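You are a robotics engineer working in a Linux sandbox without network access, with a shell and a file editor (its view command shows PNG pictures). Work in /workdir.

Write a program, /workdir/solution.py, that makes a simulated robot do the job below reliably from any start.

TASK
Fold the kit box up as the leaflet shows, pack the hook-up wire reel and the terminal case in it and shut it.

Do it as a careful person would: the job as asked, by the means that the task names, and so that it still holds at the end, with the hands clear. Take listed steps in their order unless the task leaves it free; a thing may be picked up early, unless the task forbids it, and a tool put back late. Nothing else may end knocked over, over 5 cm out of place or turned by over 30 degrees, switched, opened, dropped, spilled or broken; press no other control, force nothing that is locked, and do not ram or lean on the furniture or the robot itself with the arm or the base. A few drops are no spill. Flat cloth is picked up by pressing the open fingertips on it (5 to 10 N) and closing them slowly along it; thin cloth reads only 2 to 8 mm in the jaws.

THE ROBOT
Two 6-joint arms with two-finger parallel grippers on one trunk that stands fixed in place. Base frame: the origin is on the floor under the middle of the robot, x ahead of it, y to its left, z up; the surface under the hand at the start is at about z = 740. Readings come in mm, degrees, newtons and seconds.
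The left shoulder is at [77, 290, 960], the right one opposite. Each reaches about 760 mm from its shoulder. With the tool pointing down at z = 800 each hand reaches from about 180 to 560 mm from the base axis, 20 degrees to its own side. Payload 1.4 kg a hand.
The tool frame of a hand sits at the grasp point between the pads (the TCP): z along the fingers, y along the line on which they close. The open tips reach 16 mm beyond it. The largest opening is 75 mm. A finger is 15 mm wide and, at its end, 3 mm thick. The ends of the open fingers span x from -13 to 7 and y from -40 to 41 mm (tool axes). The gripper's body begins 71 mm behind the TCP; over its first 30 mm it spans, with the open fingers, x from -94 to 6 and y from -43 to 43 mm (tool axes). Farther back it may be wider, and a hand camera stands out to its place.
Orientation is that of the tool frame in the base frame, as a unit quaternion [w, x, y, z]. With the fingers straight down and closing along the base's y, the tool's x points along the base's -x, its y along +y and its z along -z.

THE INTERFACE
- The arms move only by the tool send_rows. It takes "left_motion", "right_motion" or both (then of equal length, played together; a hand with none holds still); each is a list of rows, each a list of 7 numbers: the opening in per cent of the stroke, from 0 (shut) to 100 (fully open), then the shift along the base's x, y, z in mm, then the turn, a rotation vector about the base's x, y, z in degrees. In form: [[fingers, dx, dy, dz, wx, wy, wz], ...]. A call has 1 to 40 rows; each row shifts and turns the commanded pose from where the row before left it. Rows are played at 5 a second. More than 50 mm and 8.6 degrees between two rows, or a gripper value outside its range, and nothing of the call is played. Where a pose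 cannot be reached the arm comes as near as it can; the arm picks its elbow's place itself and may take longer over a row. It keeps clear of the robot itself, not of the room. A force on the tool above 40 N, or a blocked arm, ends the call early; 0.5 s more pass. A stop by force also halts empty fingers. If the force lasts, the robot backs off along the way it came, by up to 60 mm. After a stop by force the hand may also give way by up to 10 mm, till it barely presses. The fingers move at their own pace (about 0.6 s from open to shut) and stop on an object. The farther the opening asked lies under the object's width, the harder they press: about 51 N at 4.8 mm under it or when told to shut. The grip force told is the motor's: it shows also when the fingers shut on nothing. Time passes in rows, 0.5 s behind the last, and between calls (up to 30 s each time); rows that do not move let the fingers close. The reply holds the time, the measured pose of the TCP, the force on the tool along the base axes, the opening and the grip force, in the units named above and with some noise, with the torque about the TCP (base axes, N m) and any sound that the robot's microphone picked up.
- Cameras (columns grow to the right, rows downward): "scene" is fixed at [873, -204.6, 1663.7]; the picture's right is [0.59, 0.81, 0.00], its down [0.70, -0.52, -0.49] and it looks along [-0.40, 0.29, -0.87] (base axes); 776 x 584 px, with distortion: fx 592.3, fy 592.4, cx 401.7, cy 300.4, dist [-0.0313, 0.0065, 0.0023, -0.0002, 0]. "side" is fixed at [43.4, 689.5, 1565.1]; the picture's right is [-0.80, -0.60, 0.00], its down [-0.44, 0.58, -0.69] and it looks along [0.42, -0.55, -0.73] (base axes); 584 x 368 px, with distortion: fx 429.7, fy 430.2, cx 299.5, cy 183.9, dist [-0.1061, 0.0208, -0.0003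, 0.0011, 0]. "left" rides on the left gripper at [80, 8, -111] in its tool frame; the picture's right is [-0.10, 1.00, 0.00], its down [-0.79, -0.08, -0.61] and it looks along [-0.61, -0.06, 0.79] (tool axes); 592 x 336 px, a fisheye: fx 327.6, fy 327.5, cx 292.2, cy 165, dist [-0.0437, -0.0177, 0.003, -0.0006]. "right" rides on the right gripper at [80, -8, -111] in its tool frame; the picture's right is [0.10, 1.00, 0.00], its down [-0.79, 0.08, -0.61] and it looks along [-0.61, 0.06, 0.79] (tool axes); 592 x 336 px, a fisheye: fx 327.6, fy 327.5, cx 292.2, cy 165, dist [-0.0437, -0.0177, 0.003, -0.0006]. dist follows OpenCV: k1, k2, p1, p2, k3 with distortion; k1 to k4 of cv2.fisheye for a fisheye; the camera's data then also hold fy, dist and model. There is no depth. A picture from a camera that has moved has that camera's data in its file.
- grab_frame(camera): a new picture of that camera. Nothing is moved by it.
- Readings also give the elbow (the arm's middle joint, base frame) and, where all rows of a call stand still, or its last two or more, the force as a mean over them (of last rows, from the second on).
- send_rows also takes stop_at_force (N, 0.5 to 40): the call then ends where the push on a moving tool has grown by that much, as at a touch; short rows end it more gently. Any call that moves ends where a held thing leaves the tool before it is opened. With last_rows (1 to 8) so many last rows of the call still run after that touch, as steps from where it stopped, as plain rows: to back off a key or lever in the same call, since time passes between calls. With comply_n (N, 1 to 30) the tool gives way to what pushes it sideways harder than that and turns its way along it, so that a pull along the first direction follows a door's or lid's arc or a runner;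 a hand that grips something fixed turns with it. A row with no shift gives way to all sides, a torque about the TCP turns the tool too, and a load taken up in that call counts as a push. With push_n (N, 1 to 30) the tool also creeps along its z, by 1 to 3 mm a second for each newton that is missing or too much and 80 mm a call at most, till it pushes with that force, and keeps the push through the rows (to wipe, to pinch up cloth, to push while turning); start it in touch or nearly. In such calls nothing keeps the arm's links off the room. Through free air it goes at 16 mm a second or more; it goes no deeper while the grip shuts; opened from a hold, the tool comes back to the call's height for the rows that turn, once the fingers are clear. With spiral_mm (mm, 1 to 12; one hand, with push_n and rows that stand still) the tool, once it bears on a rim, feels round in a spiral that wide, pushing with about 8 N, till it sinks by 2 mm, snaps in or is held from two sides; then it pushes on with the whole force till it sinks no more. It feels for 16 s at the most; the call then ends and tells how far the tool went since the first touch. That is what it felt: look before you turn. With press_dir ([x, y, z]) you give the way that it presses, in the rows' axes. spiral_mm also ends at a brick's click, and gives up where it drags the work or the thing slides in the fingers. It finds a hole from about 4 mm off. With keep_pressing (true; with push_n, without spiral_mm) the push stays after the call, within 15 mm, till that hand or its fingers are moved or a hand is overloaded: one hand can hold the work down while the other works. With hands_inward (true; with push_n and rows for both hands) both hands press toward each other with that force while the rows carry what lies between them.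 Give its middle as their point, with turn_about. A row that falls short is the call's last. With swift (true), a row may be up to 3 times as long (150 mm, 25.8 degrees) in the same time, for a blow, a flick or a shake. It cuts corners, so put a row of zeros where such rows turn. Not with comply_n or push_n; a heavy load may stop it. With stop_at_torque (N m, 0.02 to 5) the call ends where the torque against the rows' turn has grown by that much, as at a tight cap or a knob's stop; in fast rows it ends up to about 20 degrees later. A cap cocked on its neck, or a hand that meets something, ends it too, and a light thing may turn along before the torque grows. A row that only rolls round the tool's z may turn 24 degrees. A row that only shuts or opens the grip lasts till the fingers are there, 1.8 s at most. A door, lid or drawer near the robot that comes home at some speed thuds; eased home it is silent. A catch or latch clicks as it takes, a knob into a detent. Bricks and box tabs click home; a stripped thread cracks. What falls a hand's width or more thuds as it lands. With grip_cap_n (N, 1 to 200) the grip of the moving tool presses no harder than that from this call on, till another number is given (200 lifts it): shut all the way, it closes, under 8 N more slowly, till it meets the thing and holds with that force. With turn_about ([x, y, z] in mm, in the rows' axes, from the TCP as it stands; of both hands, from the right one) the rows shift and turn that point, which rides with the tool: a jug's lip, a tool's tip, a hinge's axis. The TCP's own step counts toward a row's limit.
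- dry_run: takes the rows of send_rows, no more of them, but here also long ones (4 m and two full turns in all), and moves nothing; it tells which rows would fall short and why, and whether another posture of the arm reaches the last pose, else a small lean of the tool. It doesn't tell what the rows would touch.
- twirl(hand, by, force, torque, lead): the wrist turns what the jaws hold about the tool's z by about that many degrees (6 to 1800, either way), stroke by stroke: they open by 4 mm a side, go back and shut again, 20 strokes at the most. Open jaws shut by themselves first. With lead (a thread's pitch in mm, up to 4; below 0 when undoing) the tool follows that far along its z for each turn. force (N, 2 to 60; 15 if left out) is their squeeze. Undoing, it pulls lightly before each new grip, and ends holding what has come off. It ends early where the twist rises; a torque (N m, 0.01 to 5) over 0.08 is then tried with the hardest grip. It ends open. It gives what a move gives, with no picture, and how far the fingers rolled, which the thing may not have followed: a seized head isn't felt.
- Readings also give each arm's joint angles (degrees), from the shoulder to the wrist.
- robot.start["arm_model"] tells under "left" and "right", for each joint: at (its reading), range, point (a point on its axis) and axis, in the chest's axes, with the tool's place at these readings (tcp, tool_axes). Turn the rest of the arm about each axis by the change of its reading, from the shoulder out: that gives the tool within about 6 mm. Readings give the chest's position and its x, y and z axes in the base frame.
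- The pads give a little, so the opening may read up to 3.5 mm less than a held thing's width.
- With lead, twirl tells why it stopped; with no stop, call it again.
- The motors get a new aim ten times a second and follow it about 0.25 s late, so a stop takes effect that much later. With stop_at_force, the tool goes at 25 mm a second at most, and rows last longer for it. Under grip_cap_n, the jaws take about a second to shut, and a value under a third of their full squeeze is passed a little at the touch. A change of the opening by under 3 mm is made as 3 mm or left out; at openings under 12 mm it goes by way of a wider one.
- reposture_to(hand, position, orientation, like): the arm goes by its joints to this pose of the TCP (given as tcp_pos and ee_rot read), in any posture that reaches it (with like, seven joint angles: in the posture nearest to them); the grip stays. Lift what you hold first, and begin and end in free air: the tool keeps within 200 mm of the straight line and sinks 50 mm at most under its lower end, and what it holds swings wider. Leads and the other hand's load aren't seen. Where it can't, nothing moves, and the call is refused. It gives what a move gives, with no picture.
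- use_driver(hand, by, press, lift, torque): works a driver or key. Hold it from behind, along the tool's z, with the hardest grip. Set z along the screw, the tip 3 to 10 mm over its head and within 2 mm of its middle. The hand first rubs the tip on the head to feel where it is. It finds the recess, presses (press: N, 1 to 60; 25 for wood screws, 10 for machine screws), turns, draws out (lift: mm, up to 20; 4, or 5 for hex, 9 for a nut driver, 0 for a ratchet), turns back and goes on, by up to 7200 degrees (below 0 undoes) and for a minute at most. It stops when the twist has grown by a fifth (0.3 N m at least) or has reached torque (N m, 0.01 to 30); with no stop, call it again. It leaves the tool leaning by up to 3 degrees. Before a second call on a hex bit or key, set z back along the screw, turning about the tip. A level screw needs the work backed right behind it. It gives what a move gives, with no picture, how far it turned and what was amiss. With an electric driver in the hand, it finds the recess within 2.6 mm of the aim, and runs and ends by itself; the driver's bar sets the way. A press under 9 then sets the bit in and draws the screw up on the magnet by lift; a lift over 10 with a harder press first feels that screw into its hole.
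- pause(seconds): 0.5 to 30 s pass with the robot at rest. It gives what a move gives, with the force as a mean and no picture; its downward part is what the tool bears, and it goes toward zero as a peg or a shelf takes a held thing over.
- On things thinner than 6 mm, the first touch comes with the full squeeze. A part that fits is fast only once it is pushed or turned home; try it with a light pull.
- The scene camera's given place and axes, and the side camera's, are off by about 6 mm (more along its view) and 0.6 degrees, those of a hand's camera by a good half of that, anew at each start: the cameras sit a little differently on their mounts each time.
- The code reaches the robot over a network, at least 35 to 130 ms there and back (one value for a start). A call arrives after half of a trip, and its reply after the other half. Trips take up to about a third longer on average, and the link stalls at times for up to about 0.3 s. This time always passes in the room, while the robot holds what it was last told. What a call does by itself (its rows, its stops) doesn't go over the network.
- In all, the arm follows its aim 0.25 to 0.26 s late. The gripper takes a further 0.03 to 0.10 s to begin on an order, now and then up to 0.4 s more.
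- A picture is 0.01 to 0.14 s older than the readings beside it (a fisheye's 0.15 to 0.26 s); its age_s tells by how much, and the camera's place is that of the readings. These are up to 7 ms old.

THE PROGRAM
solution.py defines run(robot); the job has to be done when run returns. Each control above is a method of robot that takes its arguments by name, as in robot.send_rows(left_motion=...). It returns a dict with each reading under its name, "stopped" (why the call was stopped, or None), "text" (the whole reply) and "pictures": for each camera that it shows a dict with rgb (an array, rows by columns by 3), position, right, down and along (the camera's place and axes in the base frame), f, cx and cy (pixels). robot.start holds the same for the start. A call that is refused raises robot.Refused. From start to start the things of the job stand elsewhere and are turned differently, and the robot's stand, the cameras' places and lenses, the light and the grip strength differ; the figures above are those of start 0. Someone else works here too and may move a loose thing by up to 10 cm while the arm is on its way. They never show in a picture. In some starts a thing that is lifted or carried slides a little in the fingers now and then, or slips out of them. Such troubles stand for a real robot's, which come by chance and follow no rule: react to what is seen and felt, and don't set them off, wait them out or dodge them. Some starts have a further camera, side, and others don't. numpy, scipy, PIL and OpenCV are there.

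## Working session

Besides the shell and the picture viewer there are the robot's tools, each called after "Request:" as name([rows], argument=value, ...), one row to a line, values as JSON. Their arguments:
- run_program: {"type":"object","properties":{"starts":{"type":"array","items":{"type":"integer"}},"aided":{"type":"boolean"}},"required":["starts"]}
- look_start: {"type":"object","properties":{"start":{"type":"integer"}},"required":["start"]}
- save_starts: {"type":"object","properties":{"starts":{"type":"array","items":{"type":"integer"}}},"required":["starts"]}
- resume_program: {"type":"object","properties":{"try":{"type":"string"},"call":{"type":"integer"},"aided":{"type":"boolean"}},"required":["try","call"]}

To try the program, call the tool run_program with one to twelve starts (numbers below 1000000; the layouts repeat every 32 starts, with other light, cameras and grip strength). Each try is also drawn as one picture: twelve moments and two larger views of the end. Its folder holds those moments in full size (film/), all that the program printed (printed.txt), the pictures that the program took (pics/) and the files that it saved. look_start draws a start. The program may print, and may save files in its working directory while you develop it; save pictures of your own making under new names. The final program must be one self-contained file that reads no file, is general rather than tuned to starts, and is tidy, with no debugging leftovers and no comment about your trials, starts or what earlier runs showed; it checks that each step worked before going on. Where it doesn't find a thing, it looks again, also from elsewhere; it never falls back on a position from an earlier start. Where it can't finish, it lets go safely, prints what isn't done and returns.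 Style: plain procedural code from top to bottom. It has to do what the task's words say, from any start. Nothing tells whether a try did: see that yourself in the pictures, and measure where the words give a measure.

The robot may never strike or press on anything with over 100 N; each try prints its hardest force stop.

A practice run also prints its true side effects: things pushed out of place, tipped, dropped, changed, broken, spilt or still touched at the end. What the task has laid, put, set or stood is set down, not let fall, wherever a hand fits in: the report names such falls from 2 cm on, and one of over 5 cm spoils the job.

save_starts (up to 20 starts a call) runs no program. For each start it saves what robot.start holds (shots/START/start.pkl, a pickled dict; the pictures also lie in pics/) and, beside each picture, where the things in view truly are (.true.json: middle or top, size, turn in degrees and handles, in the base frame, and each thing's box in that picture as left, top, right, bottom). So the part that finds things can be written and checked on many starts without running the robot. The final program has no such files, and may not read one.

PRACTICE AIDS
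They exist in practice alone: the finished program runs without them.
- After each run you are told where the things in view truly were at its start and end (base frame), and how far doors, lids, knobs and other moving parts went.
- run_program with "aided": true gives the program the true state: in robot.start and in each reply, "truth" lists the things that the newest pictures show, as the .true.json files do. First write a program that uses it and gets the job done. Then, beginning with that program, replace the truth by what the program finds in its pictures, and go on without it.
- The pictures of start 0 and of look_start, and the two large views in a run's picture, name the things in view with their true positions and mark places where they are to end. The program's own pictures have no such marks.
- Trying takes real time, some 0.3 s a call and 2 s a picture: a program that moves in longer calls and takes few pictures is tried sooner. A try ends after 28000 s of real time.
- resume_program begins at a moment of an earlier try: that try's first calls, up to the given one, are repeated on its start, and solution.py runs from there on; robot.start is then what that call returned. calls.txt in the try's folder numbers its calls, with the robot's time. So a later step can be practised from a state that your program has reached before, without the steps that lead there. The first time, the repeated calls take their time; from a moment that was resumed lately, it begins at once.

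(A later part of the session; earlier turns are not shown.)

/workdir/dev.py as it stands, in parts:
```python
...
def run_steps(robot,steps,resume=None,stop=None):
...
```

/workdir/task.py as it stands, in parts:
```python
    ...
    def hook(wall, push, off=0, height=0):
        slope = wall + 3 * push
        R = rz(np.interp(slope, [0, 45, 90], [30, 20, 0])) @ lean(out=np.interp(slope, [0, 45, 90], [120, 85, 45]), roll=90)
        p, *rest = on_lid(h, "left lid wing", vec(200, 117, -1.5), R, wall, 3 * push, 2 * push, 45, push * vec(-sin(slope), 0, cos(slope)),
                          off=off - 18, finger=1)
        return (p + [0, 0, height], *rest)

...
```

```bash
cd /workdir; sed -n 420,780p task.py
```

```text
    move({-h: [park(-h)], h: [tipped(0, 26, height=110)]}, spin=8)
    move({h: [tipped(0, 26, height=50)]}, rest=1)
    look(h)
    move({h: [tipped(0, 26)]}, speed=10)
    move({h: [tipped(0)]}, rest=4)
    probe("pinched")
    move({h: [tipped(0, 0, 10)] + [tipped(a, 0, 10, 0.3) for a in (10, 18, 25, 38, 45)]}, spin=4, rest=1)
    probe("tipped")
    move({h: [tipped(a, 0, 3) for a in np.linspace(45, 0, 7)] + [tipped(0, height=3)]}, spin=5)
    S.x[BOX] = bench(448)
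    move({h: [tipped(0, height=3), tipped(0)]}, speed=6, rest=1)
    move({h: [tipped(0, 26), tipped(0, 26), tipped(0, 26, height=10), way(vec(-50, 70, 120), lean(out=15, back=10), 75, side=h)]}, rest=1)
    expect("front wall", 20, 5)
    doubt_box(4, 2)
    look(h, WIDE)


ACROSS = lean(out=27, roll=90)


def on_inner(wall, top, inner, r):
    """A point on the inner wall's outer face, and the direction into that face."""
    slopes = np.cumsum([wall, top, inner])
    normal = vec(sin(slopes[2]), 0, cos(slopes[2]))
    return vec(-66.6 - cos(slopes) @ [48, 6.9, r], 22, 1.5 + sin(slopes) @ [48, 6.9, r]) - 1.5 * normal, normal


def roll_front():
    """Raises the front wall, rolls its top over the ears and squeezes the inner wall against it."""
    h, start = LEFT, fold("front wall")

    def tip(wall, top, inner, force, width=52, gap=0, height=0):
        slope = wall + top + inner
        tilt = np.interp(slope, [20, 60, 170, 240], [14, 22, 18, 3])
        point, normal = on_inner(wall, top, inner, 30)
        if slope < 85:
            point = on_inner(wall, top, inner, 44.5)[0] + 14.5 * vec(sin(tilt - 17), 0, -cos(tilt - 17))
        radial = vec(-normal[2], 0, normal[0])
        point = point + [-np.interp(slope, [160, 200], [3, 0]) - gap, 0, height + 2 * (slope > 130)]
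        return way(point, ry(-tilt) @ ACROSS, width, force * (normal - radial * np.interp(slope, [20, 65], [1.1, 0])), 1, side=h)

    def jaws(width, z=14, down=0):
        return way(vec(-68.5 + max(width, 11) / 2, 22, z), lean(out=20, roll=90), width, (0, 0, -down), side=h)

    move({h: [way(vec(-120, 60, 120), ACROSS, 14, side=h)]}, spin=8)
    press_base(-h, 19, (13, 24))
    move({h: [tip(start, 0, 0, 0, 14, gap=8, height=60), tip(start, 0, 0, 0, 14, gap=8)]}, speed=15)
    for stages in ([(start, 0, 0, 0, 14), (start + 10, 4, 4, 1.3, 14), (45, 8, 8, 2.3, 14), (60, 8, 8, 2.3, 14), (75, 8, 8, 2.4, 14), (88, 8, 8, 2.7, 26)],
                   [(90, 15, 10, 4.2, 38), (90, 35, 12, 4.2)], [(90, 52, 15, 4.2, 52, 3), (90, 68, 19, 4.2, 52, 3)]):
        move({h: [tip(*stage) for stage in stages]}, speed=5, rest=1)
        probe(str(stages[-1]))
    for back in (0, 12, -2, 18, 0, 18, 0):
        move({h: [tip(90, 88, 18, 5, gap=back)]}, speed=4, rest=1)
        probe(f"back {back}")
        if lag(h)[2] < 6:
            break
    move({h: [tip(90, 93, 30, 4.5, 48), tip(90, 93, 50, 4.5, 40)]}, speed=5, rest=1)
    probe("down")
    lift_off(-h)
    move({-h: [park(-h)]})
    move({h: [jaws(38, 24, 2), jaws(36, 14, 2)]}, speed=4, spin=4, rest=1)
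    probe("deep")
    move({h: [jaws(24, down=2), jaws(16, down=2), jaws(0)]}, speed=2, rest=4)
    move({h: [jaws(0)]}, rest=4, grip_cap_n=18)
    probe("squeezed")
    move({h: [jaws(0, down=28)]}, rest=3)
    probe("down")
    move({h: [jaws(0, 10)]}, rest=2, grip_cap_n=200)
    move({h: [jaws(30, 10)]}, rest=2)
    move({h: [jaws(30, 110)]}, rest=1)
    resync(h)
    for name, angle in (("front wall", 90), ("wall top", 77), ("inner wall", 103), ("left side", 89), ("right side", 89),
                        ("left front ear", 90), ("right front ear", 90)):
        expect(name, angle, 3)
    doubt_box(6, 3)
    look(h, WIDE)


def click_front():
    """Presses the wall's top till the inner wall's tabs click into their slots."""
    h = LEFT

    def tip(z, down=0):
        return way(vec(-61, 0, z), lean(out=12, roll=90), 0, (0, 0, -down), side=h)

    move({h: [tip(110), tip(65)]}, spin=8)
    move({h: [tip(53), tip(52, 20)]}, speed=4, rest=3)
    probe("pressed")
    move({h: [tip(52), tip(110)]})
    for name in ("front wall", "wall top", "inner wall"):
        expect(name, 90, 1)


# ---------------------------------------------------------------- the lid

WALL, LID = 50, 46


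def on_lid(h, name, spot, R, wall, lid, tab, width, force=(0, 0, 0), bend=0, tilt=0, off=0, finger=0):
    """A waypoint that rides on the lid, a wing or the flap; spot is given on the flat blank's left half, R for the upright lid."""
    k, angles = PARTS.index(name), np.zeros(len(PARTS))
    angles[[k, PARTS.index("back wall"), PARTS.index("lid")]] = tab, wall, lid
    Rs, ts = panel_frames(angles)
    R = Rs[k] @ ry(90) @ R
    return way(ts[k] + Rs[k] @ spot - off * R[:, 2], R, width, force, finger, bend * Rs[k] @ CREASE_AXIS[k] - [0, tilt, 0], side=h)


def on_wing(h, wall, lid, wing, width, **load):
    return on_lid(h, "left lid wing", vec(198, 102, 0), lean(out=44, roll=90), wall, lid, wing, width, **load)


def over_edge(h, v, depth, spare, force=(0, 0, 0), wall=WALL, lid=LID):
    """The jaws over the lid's side edge: one fingertip by depth in front of the lid, the other by spare behind it."""
    return on_lid(h, "lid", vec(186.5, v, depth), lean(out=68, roll=90), wall, lid, 0, depth + spare, force, finger=-1)


def clamp(h, force=(0, 0, 0), **angles):
    return over_edge(h, S.clamp_at[h], 0, 0, force, **angles)


def shut_on_lid(h):
    """Shuts the jaws on the lid, and notes where they have got hold so that the hands don't pull against each other."""
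    S.clamp_at[h] = 48
    move({h: [clamp(h)]}, speed=5, rest=4)
    S.clamp_at[h] += h * (lag(h) - lag(-h))[1]
    move({h: [clamp(h)]})


def raise_back():
    """One hand lifts the tray by a side; the other reaches under the lid, swings it up and keeps hold of a wing."""
    h = RIGHT

    def holder(width, height=0, down=0):
        return way(vec(-28, 81.5, 24 + height), lean(back=20), width, (0, 0, -down), side=-h)

    def hook(wall, push, off=0, height=0):
        slope = wall + 3 * push
        R = rz(np.interp(slope, [0, 45, 90], [30, 20, 0])) @ lean(out=np.interp(slope, [0, 45, 90], [120, 85, 45]), roll=90)
        p, *rest = on_lid(h, "left lid wing", vec(200, 117, -1.5), R, wall, 3 * push, 2 * push, 45, push * vec(-sin(slope), 0, cos(slope)),
                          off=off - 18, finger=1)
        return (p + [0, 0, height], *rest)

    move({h: [park(h)], -h: [holder(26, 100)]}, spin=8)
    move({-h: [holder(26, 45)]}, rest=1)
    look(-h)
    move({-h: [holder(26)]}, speed=10)
    move({-h: [holder(0)]}, rest=4)
    lifted = holder(0, 15)
    S.x[BOX] = bench(375, -55)
    move({-h: [lifted, holder(0, 48)]}, speed=10, rest=1)
    probe("lifted")
    move({h: [hook(0, 0, off=40, height=110), hook(0, 0, off=40, height=40)]}, spin=8)
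    move({h: [hook(0, 0, off=35, height=18), hook(0, 0, off=10, height=26), hook(0, 0, height=36)]}, speed=10, rest=1)
    probe("under")
    move({h: [hook(5, 1.5, height=26), hook(14, 2.6)], -h: [holder(0, 26), holder(0)]}, speed=6)
    move({-h: [holder(0, down=10)]}, rest=1)
    move({h: [hook(wall, 2) for wall in (31, 38, 45, 56, 63, 70, 76, 83, 90)]}, speed=12, rest=1)
    probe("up")
    move({h: [on_wing(h, 90, 2, 0, 10, finger=1, force=(-2, 0, 0)), on_wing(h, 90, 2, 0, 0, force=(-1, 0, -2))]}, rest=4)
    probe("pinched")
    check_pinch(h)
    move({-h: [holder(0), holder(26), holder(26), holder(26, 10), way(vec(-50, 130, 150), lean(out=15, back=15), 50, side=-h)]}, rest=1)
    expect("back wall", 88, 3)
    expect("lid", 2, 3)
    doubt_box(3, 2)
    look(-h, WIDE)


def twist_wing(h):
    """Twists the pinched wing over as far as the fingers allow, while the other hand holds the lid."""
    arc = np.linspace(0, 131, 10)[1:]
    move({h: [on_wing(h, WALL, LID, a, 0, force=(1, 0, 0), bend=0.16) for a in arc], -h: [clamp(-h, (-1, 0, 0))] * len(arc)}, rest=1)
    probe("twisted")
    S.robot.pause(seconds=6)
    move({h: [on_wing(h, WALL, LID, a, 0) for a in (115, 96, 78)], -h: [clamp(-h)] * 3})
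    move({h: [on_wing(h, WALL, LID, 78, 24, off=off) for off in (0, 0, 45)]}, speed=15)


def squeeze_wing(h):
    """Sweeps the wing into the jaws and squeezes it flat on the lid, so that it will spring back to a right angle."""
    move({h: [over_edge(h, 130, 30, 14), over_edge(h, 100, 31, 14)]}, spin=8, rest=1)
    probe("regrip")
    stages = (87, 31, 0.5, 0), (78, 31, 2, 0), (66, 30, 2.5, 1), (54, 29, 2.5, 1.5)
    move({h: [over_edge(h, v, depth, 14, (back, -push, 0)) for v, depth, push, back in stages],
          -h: [clamp(-h, (-back, -push, 0)) for _, _, push, back in stages]}, speed=5, rest=1)
    probe("swept")
    move({h: [over_edge(h, 50, 20, 0, (0, -1, 0)), over_edge(h, 48, 10, 0)], -h: [clamp(-h, (0, -push, 0)) for push in (1, 0)]}, speed=5)
    shut_on_lid(h)
    probe(f"squeezed {S.clamp_at}")
    if not 4 < width_of(h) < 12:
        raise Setback("the wing hasn't gone into the jaws")


def fold_wings():
    h = LEFT
    move({h: [way(vec(40, 190, 190), lean(out=38, roll=90), 50), on_wing(h, 88, 2, 0, 50, off=55)]}, spin=8)
    move({h: [on_wing(h, 88, 2, 0, 50)]}, speed=12)
    move({h: [on_wing(h, 88, 2, 0, 0)]}, rest=4)
    probe("both")
    check_pinch(h)
    move({h: [on_wing(h, wall, lid, 0, 0, force=(0.3, 0, -3.5), tilt=0.1) for wall, lid in ((80, 15), (70, 35), (64, 55), (58, 76))] for h in NAME},
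         speed=10, spin=5, rest=1)
    probe("creased")
    S.robot.pause(seconds=6)
    move({h: [on_wing(h, WALL, lid, 0, 0) for lid in (60, LID)] for h in NAME}, speed=10, spin=5, rest=1)
    move({RIGHT: [on_wing(RIGHT, WALL, LID, 0, 30)] * 3 + [over_edge(RIGHT, 48, 15, 15)]}, speed=12, rest=1)
    S.clamp_at = {}
    shut_on_lid(RIGHT)
    probe("rest")
    check_pinch(RIGHT)
    twist_wing(LEFT)
    squeeze_wing(LEFT)
    move({RIGHT: [over_edge(RIGHT, 48, 15, 15)] * 3 + [on_wing(RIGHT, WALL, LID, 0, 30)]}, speed=12, rest=1)
    move({RIGHT: [on_wing(RIGHT, WALL, LID, 0, 0)]}, rest=4)
    check_pinch(RIGHT)
    twist_wing(RIGHT)
    squeeze_wing(RIGHT)


def unclamp(h):
    move({h: [over_edge(h, *stage) for stage in ((S.clamp_at[h], 12, 5), (54, 28, 8), (70, 32, 14), (90, 32, 14), (135, 32, 14))]}, speed=10, rest=1)
    resync(h)


def view_lid():
    move({h: [way(vec(-40, 130, 200), lean(out=10, back=25), 75, side=h)] for h in NAME}, spin=8, rest=1)
    doubt_box(6, 3)
    for name in ("back wall", "lid", "lid flap"):
        expect(name, fold(name), 8)
    for h in NAME:
        resync(h)
        look(h, WIDE)


def fold_flap():
    """Leans the lid back and twists its flap forward; on the way back the box is set where it is to be packed and shut."""
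    h = LEFT

    def flap(angle, width=0, tilt=0, **load):
        return on_lid(h, "lid flap", vec(250, 12, 0), lean(out=40, roll=90), WALL - tilt, LID, angle, width, **load)

    def swing(to, tilts, angles, torque):
        start, paths = S.x[BOX].copy(), {h: [], -h: []}
        for t in np.linspace(0, 1, 8)[1:]:
            S.x[BOX], tilt = start + (to - start) * t, np.interp(t, [0, 1], tilts)
            prop = 12 * torque * vec(sin(WALL + LID - tilt), 0, -cos(WALL + LID - tilt))
            paths[h].append(flap(np.interp(t, [0, 1], angles), 0, tilt, bend=torque, force=prop))
            paths[-h].append(clamp(-h, -prop, wall=WALL - tilt))
        move(paths, spin=5, rest=1)

    unclamp(h)
    move({h: [flap(0, 50, off=100), flap(0, 50, off=50)]}, spin=8)
    move({h: [flap(0, 50)]}, speed=12)
    move({h: [flap(0)]}, rest=4)
    probe("flap pinched")
    check_pinch(h)
    swing(vec(320, -40, -3), (0, 42), (0, 116), 0.22)
    probe("twisted")
    S.robot.pause(seconds=6)
    swing(bench(408, -25), (42, 0), (116, 68), 0)
    move({h: [flap(68, 30, off=off) for off in (0, 0, 0, 70)]}, speed=15, rest=1)
    move({h: [flap(20, 30, off=110)]}, spin=8)
    probe("flap free")
    unclamp(-h)
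    for name, angle in (("back wall", 42), ("lid", 46), ("left lid wing", 103), ("right lid wing", 103), ("lid flap", 66)):
        expect(name, angle, 3)
    view_lid()


def lid_point(wall, lid, flap, along, down=0):
    """A point on the outer face of the lid or, with down, of its flap; and the direction into that face."""
    slopes = np.cumsum([wall, lid, flap])
    slope = slopes[2] if down else slopes[1]
    normal = vec(-sin(slope), 0, cos(slope))
    return vec(66.6 + cos(slopes) @ [48, along, down], 0, 1.5 + sin(slopes) @ [48, along, down]) - 1.5 * normal, normal


def bracket(wall, lid, forward=0, down=0, along=46, gap=0, aside=0):
    """The open right hand with one finger behind the back wall and the other on the lid."""
    on_top, normal = lid_point(wall, lid, 0, along)
    rear, front = vec(72.1 + 42 * cos(wall), 20, 44 * sin(wall) - 2), on_top - 4.5 * normal + [0, 1, 0]
    y = unit(rear - front)
    z = unit([0, y[2], -y[1]])
    push, press = forward * vec(-1, -0.15, 0), down * normal
    return way((rear + front) / 2 + [gap, aside, 0], np.c_[np.cross(y, z), y, z], min(75, np.linalg.norm(rear - front)), push + press,
               torque=np.cross((rear - front) / 2000, push - press), side=RIGHT)


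def lower_lid():
    """Stands the back wall up and lowers the lid half way, while the left hand keeps the box from sliding."""
    wall, lid = fold("back wall"), fold("lid")

    def backstop(push=0, gap=0, height=0):
        return way(vec(-70.5 - gap, -10, 30 + height), ry(-43) @ lean(out=15, roll=90), 0, (push, 0, 0))

    move({LEFT: [backstop(gap=16, height=70), backstop(gap=12)],
          RIGHT: [way(vec(60, 170, 130), lean(out=50), 60, side=RIGHT), bracket(wall, lid, along=37, gap=20, aside=110)]}, spin=8)
    move({LEFT: [backstop()], RIGHT: [bracket(wall, lid, along=37, gap=14)]}, speed=15, rest=1)
    for stages in ([(wall, lid, 0, 0, 37), (58, lid, 1.3, 0, 37), (72, lid, 2, 0, 40)], [(82, lid, 2.6, 0, 44), (88, lid + 2, 3, 0, 46)],
                   [(87, 56, 2, 0.9, 54)], [(85, 66, 0.5, 1.2, 56)]):
        move({RIGHT: [bracket(*stage) for stage in stages], LEFT: [backstop(stage[2] + 0.4 * stage[3]) for stage in stages]}, speed=6, rest=1)
        probe(str(stages[-1]))
    move({LEFT: [backstop(), backstop(gap=8)], RIGHT: [bracket(85, 66, 0, 1.2, 56)] * 2}, speed=4, rest=1)
    move({LEFT: [backstop(gap=18, height=25), way(vec(-105, 4, 75), ry(-15) @ lean(out=40, roll=90), 0)]}, spin=8, rest=1)
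    expect("back wall", 87, 3)
    expect("lid", 66, 6)
    expect("lid flap", fold("lid flap"), 2)
    doubt_box(3, 3)
    look(LEFT, WIDE)
    look(RIGHT)


def tuck_flap():
    """Presses the flap in behind the front wall and the lid down on it."""
    wall, lid, flap = fold("back wall"), fold("lid"), fold("lid flap")
    R, high = ry(-35) @ lean(out=30, roll=90), 157 - wall

    def press(flap, lid, force=0, gap=0):
        point, normal = lid_point(wall, lid, flap, 123, 25)
        down = np.interp(flap, [65, 95], [25, 12])
        return way(point - (3.5 + gap) * normal + [0, 8, 0], R, 0, force * vec(cos(down), -0.15, -sin(down)))

    move({LEFT: [press(flap, lid, gap=25), press(flap, lid, gap=8)]}, speed=10, spin=8, rest=1)
    for stages in ([(flap, lid, 0), (flap + 10, lid, 2)], [(90, high, 3.8)], [(104, high, 5.3)], [(104, high + 7, 5.3)]):
        move({LEFT: [press(*stage) for stage in stages],
              RIGHT: [bracket(85, angle, 0.8 * force, 1.2 + 0.3 * max(0, angle - high)) for _, angle, force in stages]}, speed=4, rest=1)
        probe(str(stages[-1]))
    move({LEFT: [press(100, high + 7), press(100, high + 7, gap=25)], RIGHT: [bracket(87, 80, 0, 5)] * 2}, speed=6, rest=1)
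    probe("off")
    move({RIGHT: [bracket(89, 88, 0, 6)]}, speed=3, spin=2, rest=2)
    probe("pressed")
    S.robot.pause(seconds=6)
    move({RIGHT: [bracket(89, 90), bracket(89, 80, gap=10)]}, rest=2)
    lift_off(RIGHT)
    for name in ("back wall", "lid", "lid flap", "left lid wing", "right lid wing", "left back ear", "right back ear"):
        expect(name, 90, 4)
    view_lid()


def finish():
    move({h: [park(h)] for h in NAME}, spin=8)
    probe("end")


STEPS = [find_blank, survey, find_items, map_clutter, clear_items, centre_blank, fold_sides, back_ears, shift_out, front_ears, tip_tray, roll_front, click_front,
         raise_back, fold_wings, fold_flap, pack_reel, pack_case, lower_lid, tuck_flap, finish]


def probe(tag):
    pass


def note(*a):
    pass
```

```bash
cd /workdir; cat dev.py; cat solution.py; cat log.py; cat last.sh
```

```text
"""dev harness: logging, checkpoints, truth"""
import pickle,os,sys,time,traceback,copy
import numpy as np, cv2
import core
from core import *
np.set_printoptions(precision=1,suppress=True,linewidth=250)
D=SimpleNamespace(n=0,truth={},tn={},cams=[],t0=time.time())
def say(*a):
    with open('out.txt','a') as f: print(*a,file=f)
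class Proxy:
    def __init__(s,r): s.r=r; s.start=r.start; s.Refused=r.Refused
    def __getattr__(s,k):
        f=getattr(s.r,k)
        def g(**kw):
            r=f(**kw); D.n+=1
            for t in r.get('truth',[]) if k=='grab_frame' else []: D.truth[t['name']]=t; D.tn[t['name']]=D.n
            if k!='grab_frame':
                extra=[l[:260] for l in r['text'].split('\n') if not l.startswith(('time','left_','right_','chest','left joints','right joints','stops so far'))]
                if extra: say(f'[{D.n}] !!',extra)
            return r
        return g
def short(p): return ''.join(w[0] for w in p.split())
def tangles(since=0):
    return {n[8:]:t['now'] for n,t in D.truth.items() if 'now' in t and D.tn[n]>=since}
def tbox():
    b=D.truth['kit box']; return np.array([*b['centre'][:2],b['yaw']+90])
def truth(*cams,tag=''):
    n0=D.n+1
    for c in cams or ('scene',): keep(core.picture(c),tag)
    b=D.truth.get('kit box',{})
    T={short(k):v for k,v in sorted(tangles(n0).items())}; T['box']=(*b.get('centre'),b.get('yaw',0)+90,b.get('tilt'))
    say(f'      T',' '.join(f'{k}={v}' for k,v in T.items() if np.abs(np.subtract(v,D.said.get(k,0))).max()>0.7)); D.said.update({k:v for k,v in T.items() if np.abs(np.subtract(v,D.said.get(k,0))).max()>0.7})
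def keep(cam,tag):
    c={k:v for k,v in cam.items() if k not in('soft','rgb')}
    D.cams.append(dict(n=D.n,tag=tag,cam=c,x=S.x.copy(),P=S.P.copy(),slack={h:a.slack.copy() for h,a in S.arm.items()},ang=tangles(D.n),truth={k:v for k,v in D.truth.items() if D.tn[k]==D.n},reply={k:v for k,v in S.reply.items() if k not in('pictures','truth','text','arm_model')}))
def show(tag,*hs):
    o=f'[{D.n}] {tag}'; c,B=box_frame()
    for h in hs:
        p,R=true_pose(h,read_joints(h))
        o+=f' {NAME[h][0]}: tip{B.T@(p-c)} lag{lag(h)} F{B.T@np.array(S.reply[NAME[h]+"_contact_force"])} w{width_of(h)}'
    say(o)
def use_truth(box=False):
    for p,a in tangles().items(): expect(p,a,0.5)
    if box:
        for i,v in enumerate(tbox()): believe(30+i,v,0.7)
def checkpoint(name):
    st={k:v for k,v in vars(S).items() if k not in('robot','reply')}
    st['reply']={k:v for k,v in S.reply.items() if k not in('pictures','truth')}
    pickle.dump((D.n,st,D.truth,D.tn),open(f'ck_{name}.pkl','wb')); say(f'== checkpoint {name} call {D.n} t={S.reply["time"]} cpu={time.process_time():.0f}')
def run_steps(robot,steps,resume=None,stop=None):
    robot=Proxy(robot); names=[f.__name__ for f in steps]; first=0
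    if resume:
        run,name=resume[:2]; D.n,st,D.truth,D.tn=pickle.load(open(f'/workdir/runs/{run}/ck_{name}.pkl','rb')); vars(S).update(st); S.robot=robot
        first=names.index(resume[2]) if len(resume)>2 else names.index(name)+1
    else:
        set_up(robot)
        for t in robot.start.get('truth',[]): D.truth[t['name']]=t; D.tn[t['name']]=0
    try:
        for f in steps[first:]:
            f(); checkpoint(f.__name__)
            if f.__name__==stop: break
    except Exception as e: say("FAILED",repr(e),[f"{f.name}:{f.lineno}" for f in traceback.extract_tb(e.__traceback__)][1:])
    pickle.dump((D.cams,S.arm),open('cams.pkl','wb'))
def draw(cam,eye,axes,angles,s=2):
    im=cv2.resize(cam['rgb'][...,::-1],None,fx=s,fy=s,interpolation=cv2.INTER_CUBIC)
    for p in edges_in_view(cam,eye,axes,angles).px: cv2.circle(im,tuple(np.int32((p+.5)*s*16-8)),18,(0,0,255),-1,shift=4)
    return im
def hook(task):
    """logs every look; with D.fix the true crease angles replace the seen ones"""
    def lk(h,*a,**kw):
        x0,P0=S.x.copy(),S.P.copy(); cam=core.look(h,*a,**kw); keep(cam,'look'); D.cams[-1].update(x0=x0,P0=P0)
        T=tangles(D.n); sd=np.sqrt(np.diag(S.P))[FOLD]
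        o=' '.join(f'{short(p)}={fold(p):.0f}~{sd[k]:.0f}/{T.get(p,"?")}' for k,p in enumerate(PARTS) if sd[k]>0.6 or abs(fold(p)-T.get(p,fold(p)))>1 or np.sqrt(np.diag(P0))[FOLD][k]>2)
        say(f'[{D.n}]   look {NAME[h][0]} {len(cam["matched"])}/{len(cam["expected"])} off{share_off_box(cam):.2f} box',S.x[BOX],'err',S.x[BOX]-tbox() if D.tn.get('kit box')==D.n else '',o)
        if D.fix:
            for p,a in T.items():
                if abs(fold(p)-a)>1: expect(p,a,0.5)
        return cam
    def probe(tag): show(tag,*[h for h in NAME if S.arm[h].wrench[2]>-13 and true_pose(h,S.arm[h].q)[0][2]<920]); truth('scene',tag=tag)
    def pic(h):
        cam=core.picture(h); keep(cam,'pic'); say('      items',[(D.truth[k]['centre'],D.truth[k]['yaw']+90,D.truth[k]['tilt']) for k in (task.REEL,task.CASE) if D.tn.get(k)==D.n]); return cam
    task.picture=pic; task.look=lk; task.probe=probe; task.note=lambda t,*h: show('  '+t,*h)
D.fix=False; D.strict=True; D.said={}
import sys; sys.path.insert(0,'/workdir')
from dev import *
import task
hook(task)
def run(robot):
    run_steps(robot,task.STEPS,resume=('057_start18','fold_wings'))
"""log.py RUN [from_checkpoint] [to] [width] [grep]: prints a run's log"""
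import sys,re,glob
a=sys.argv[1:]+['']*5
for d in [d for r in a[0].split(',') for d in sorted(glob.glob(f'/workdir/runs/{r}' if '_' in r else f'/workdir/runs/{r}_*'))]:
    try: t=open(d+'/out.txt').read()
    except OSError: continue
    t=t.replace('\n      T',' T').replace('\n      items',' it'); t=re.sub(r'\[ +','[',t); t=re.sub(r' +',' ',t); t=re.sub(r'\.(?=[ \]])','',t).replace('.0,',',').replace('.0]',']').replace('.0)',')')
    if a[1] and 'checkpoint '+a[1] in t: t=t[t.index('checkpoint '+a[1]):].split('\n',1)[1]
    elif a[1] and a[1]!='-': print(d[14:],'never reached'); continue
    if a[2] and 'checkpoint '+a[2] in t: t=t[:t.index('checkpoint '+a[2])+len(a[2])+21]
    print('#',d[14:]); print('\n'.join(l[:int(a[3] or 200)] for l in t.split('\n') if re.search(a[4],l)))
#!/bin/bash
python3 /workdir/log.py $(ls /workdir/runs | tail -1) - "" 999 | sed -E 's/(ls|rs|lfe|rfe|fw|wt|iw|lbe|rbe)=[-0-9]+~[0-9]+\/[-0-9.?]+ ?//g; s/np.float64//g; s/(\.[0-9])[0-9]{4,}/\1/g' | cut -c1-${1:-250}
```

View /workdir/runs/058_start18/film.png

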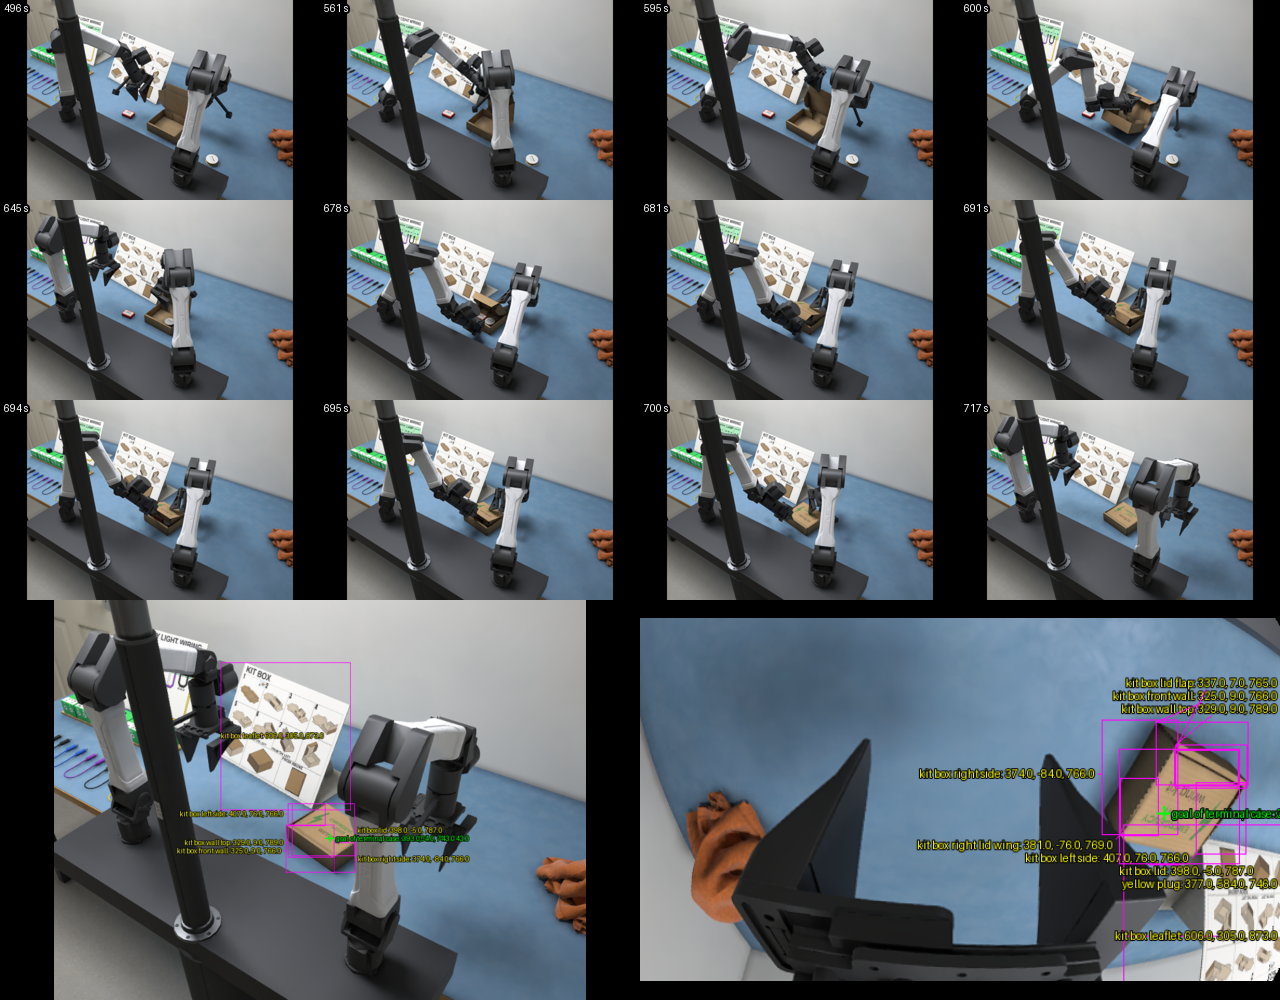

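```bash
cd /workdir; cat > solution.py <<'E'
import sys; sys.path.insert(0,'/workdir')
from dev import *
import task
hook(task)
def run(robot):
    run_steps(robot,task.STEPS)
E
```

```text
(no output)
```

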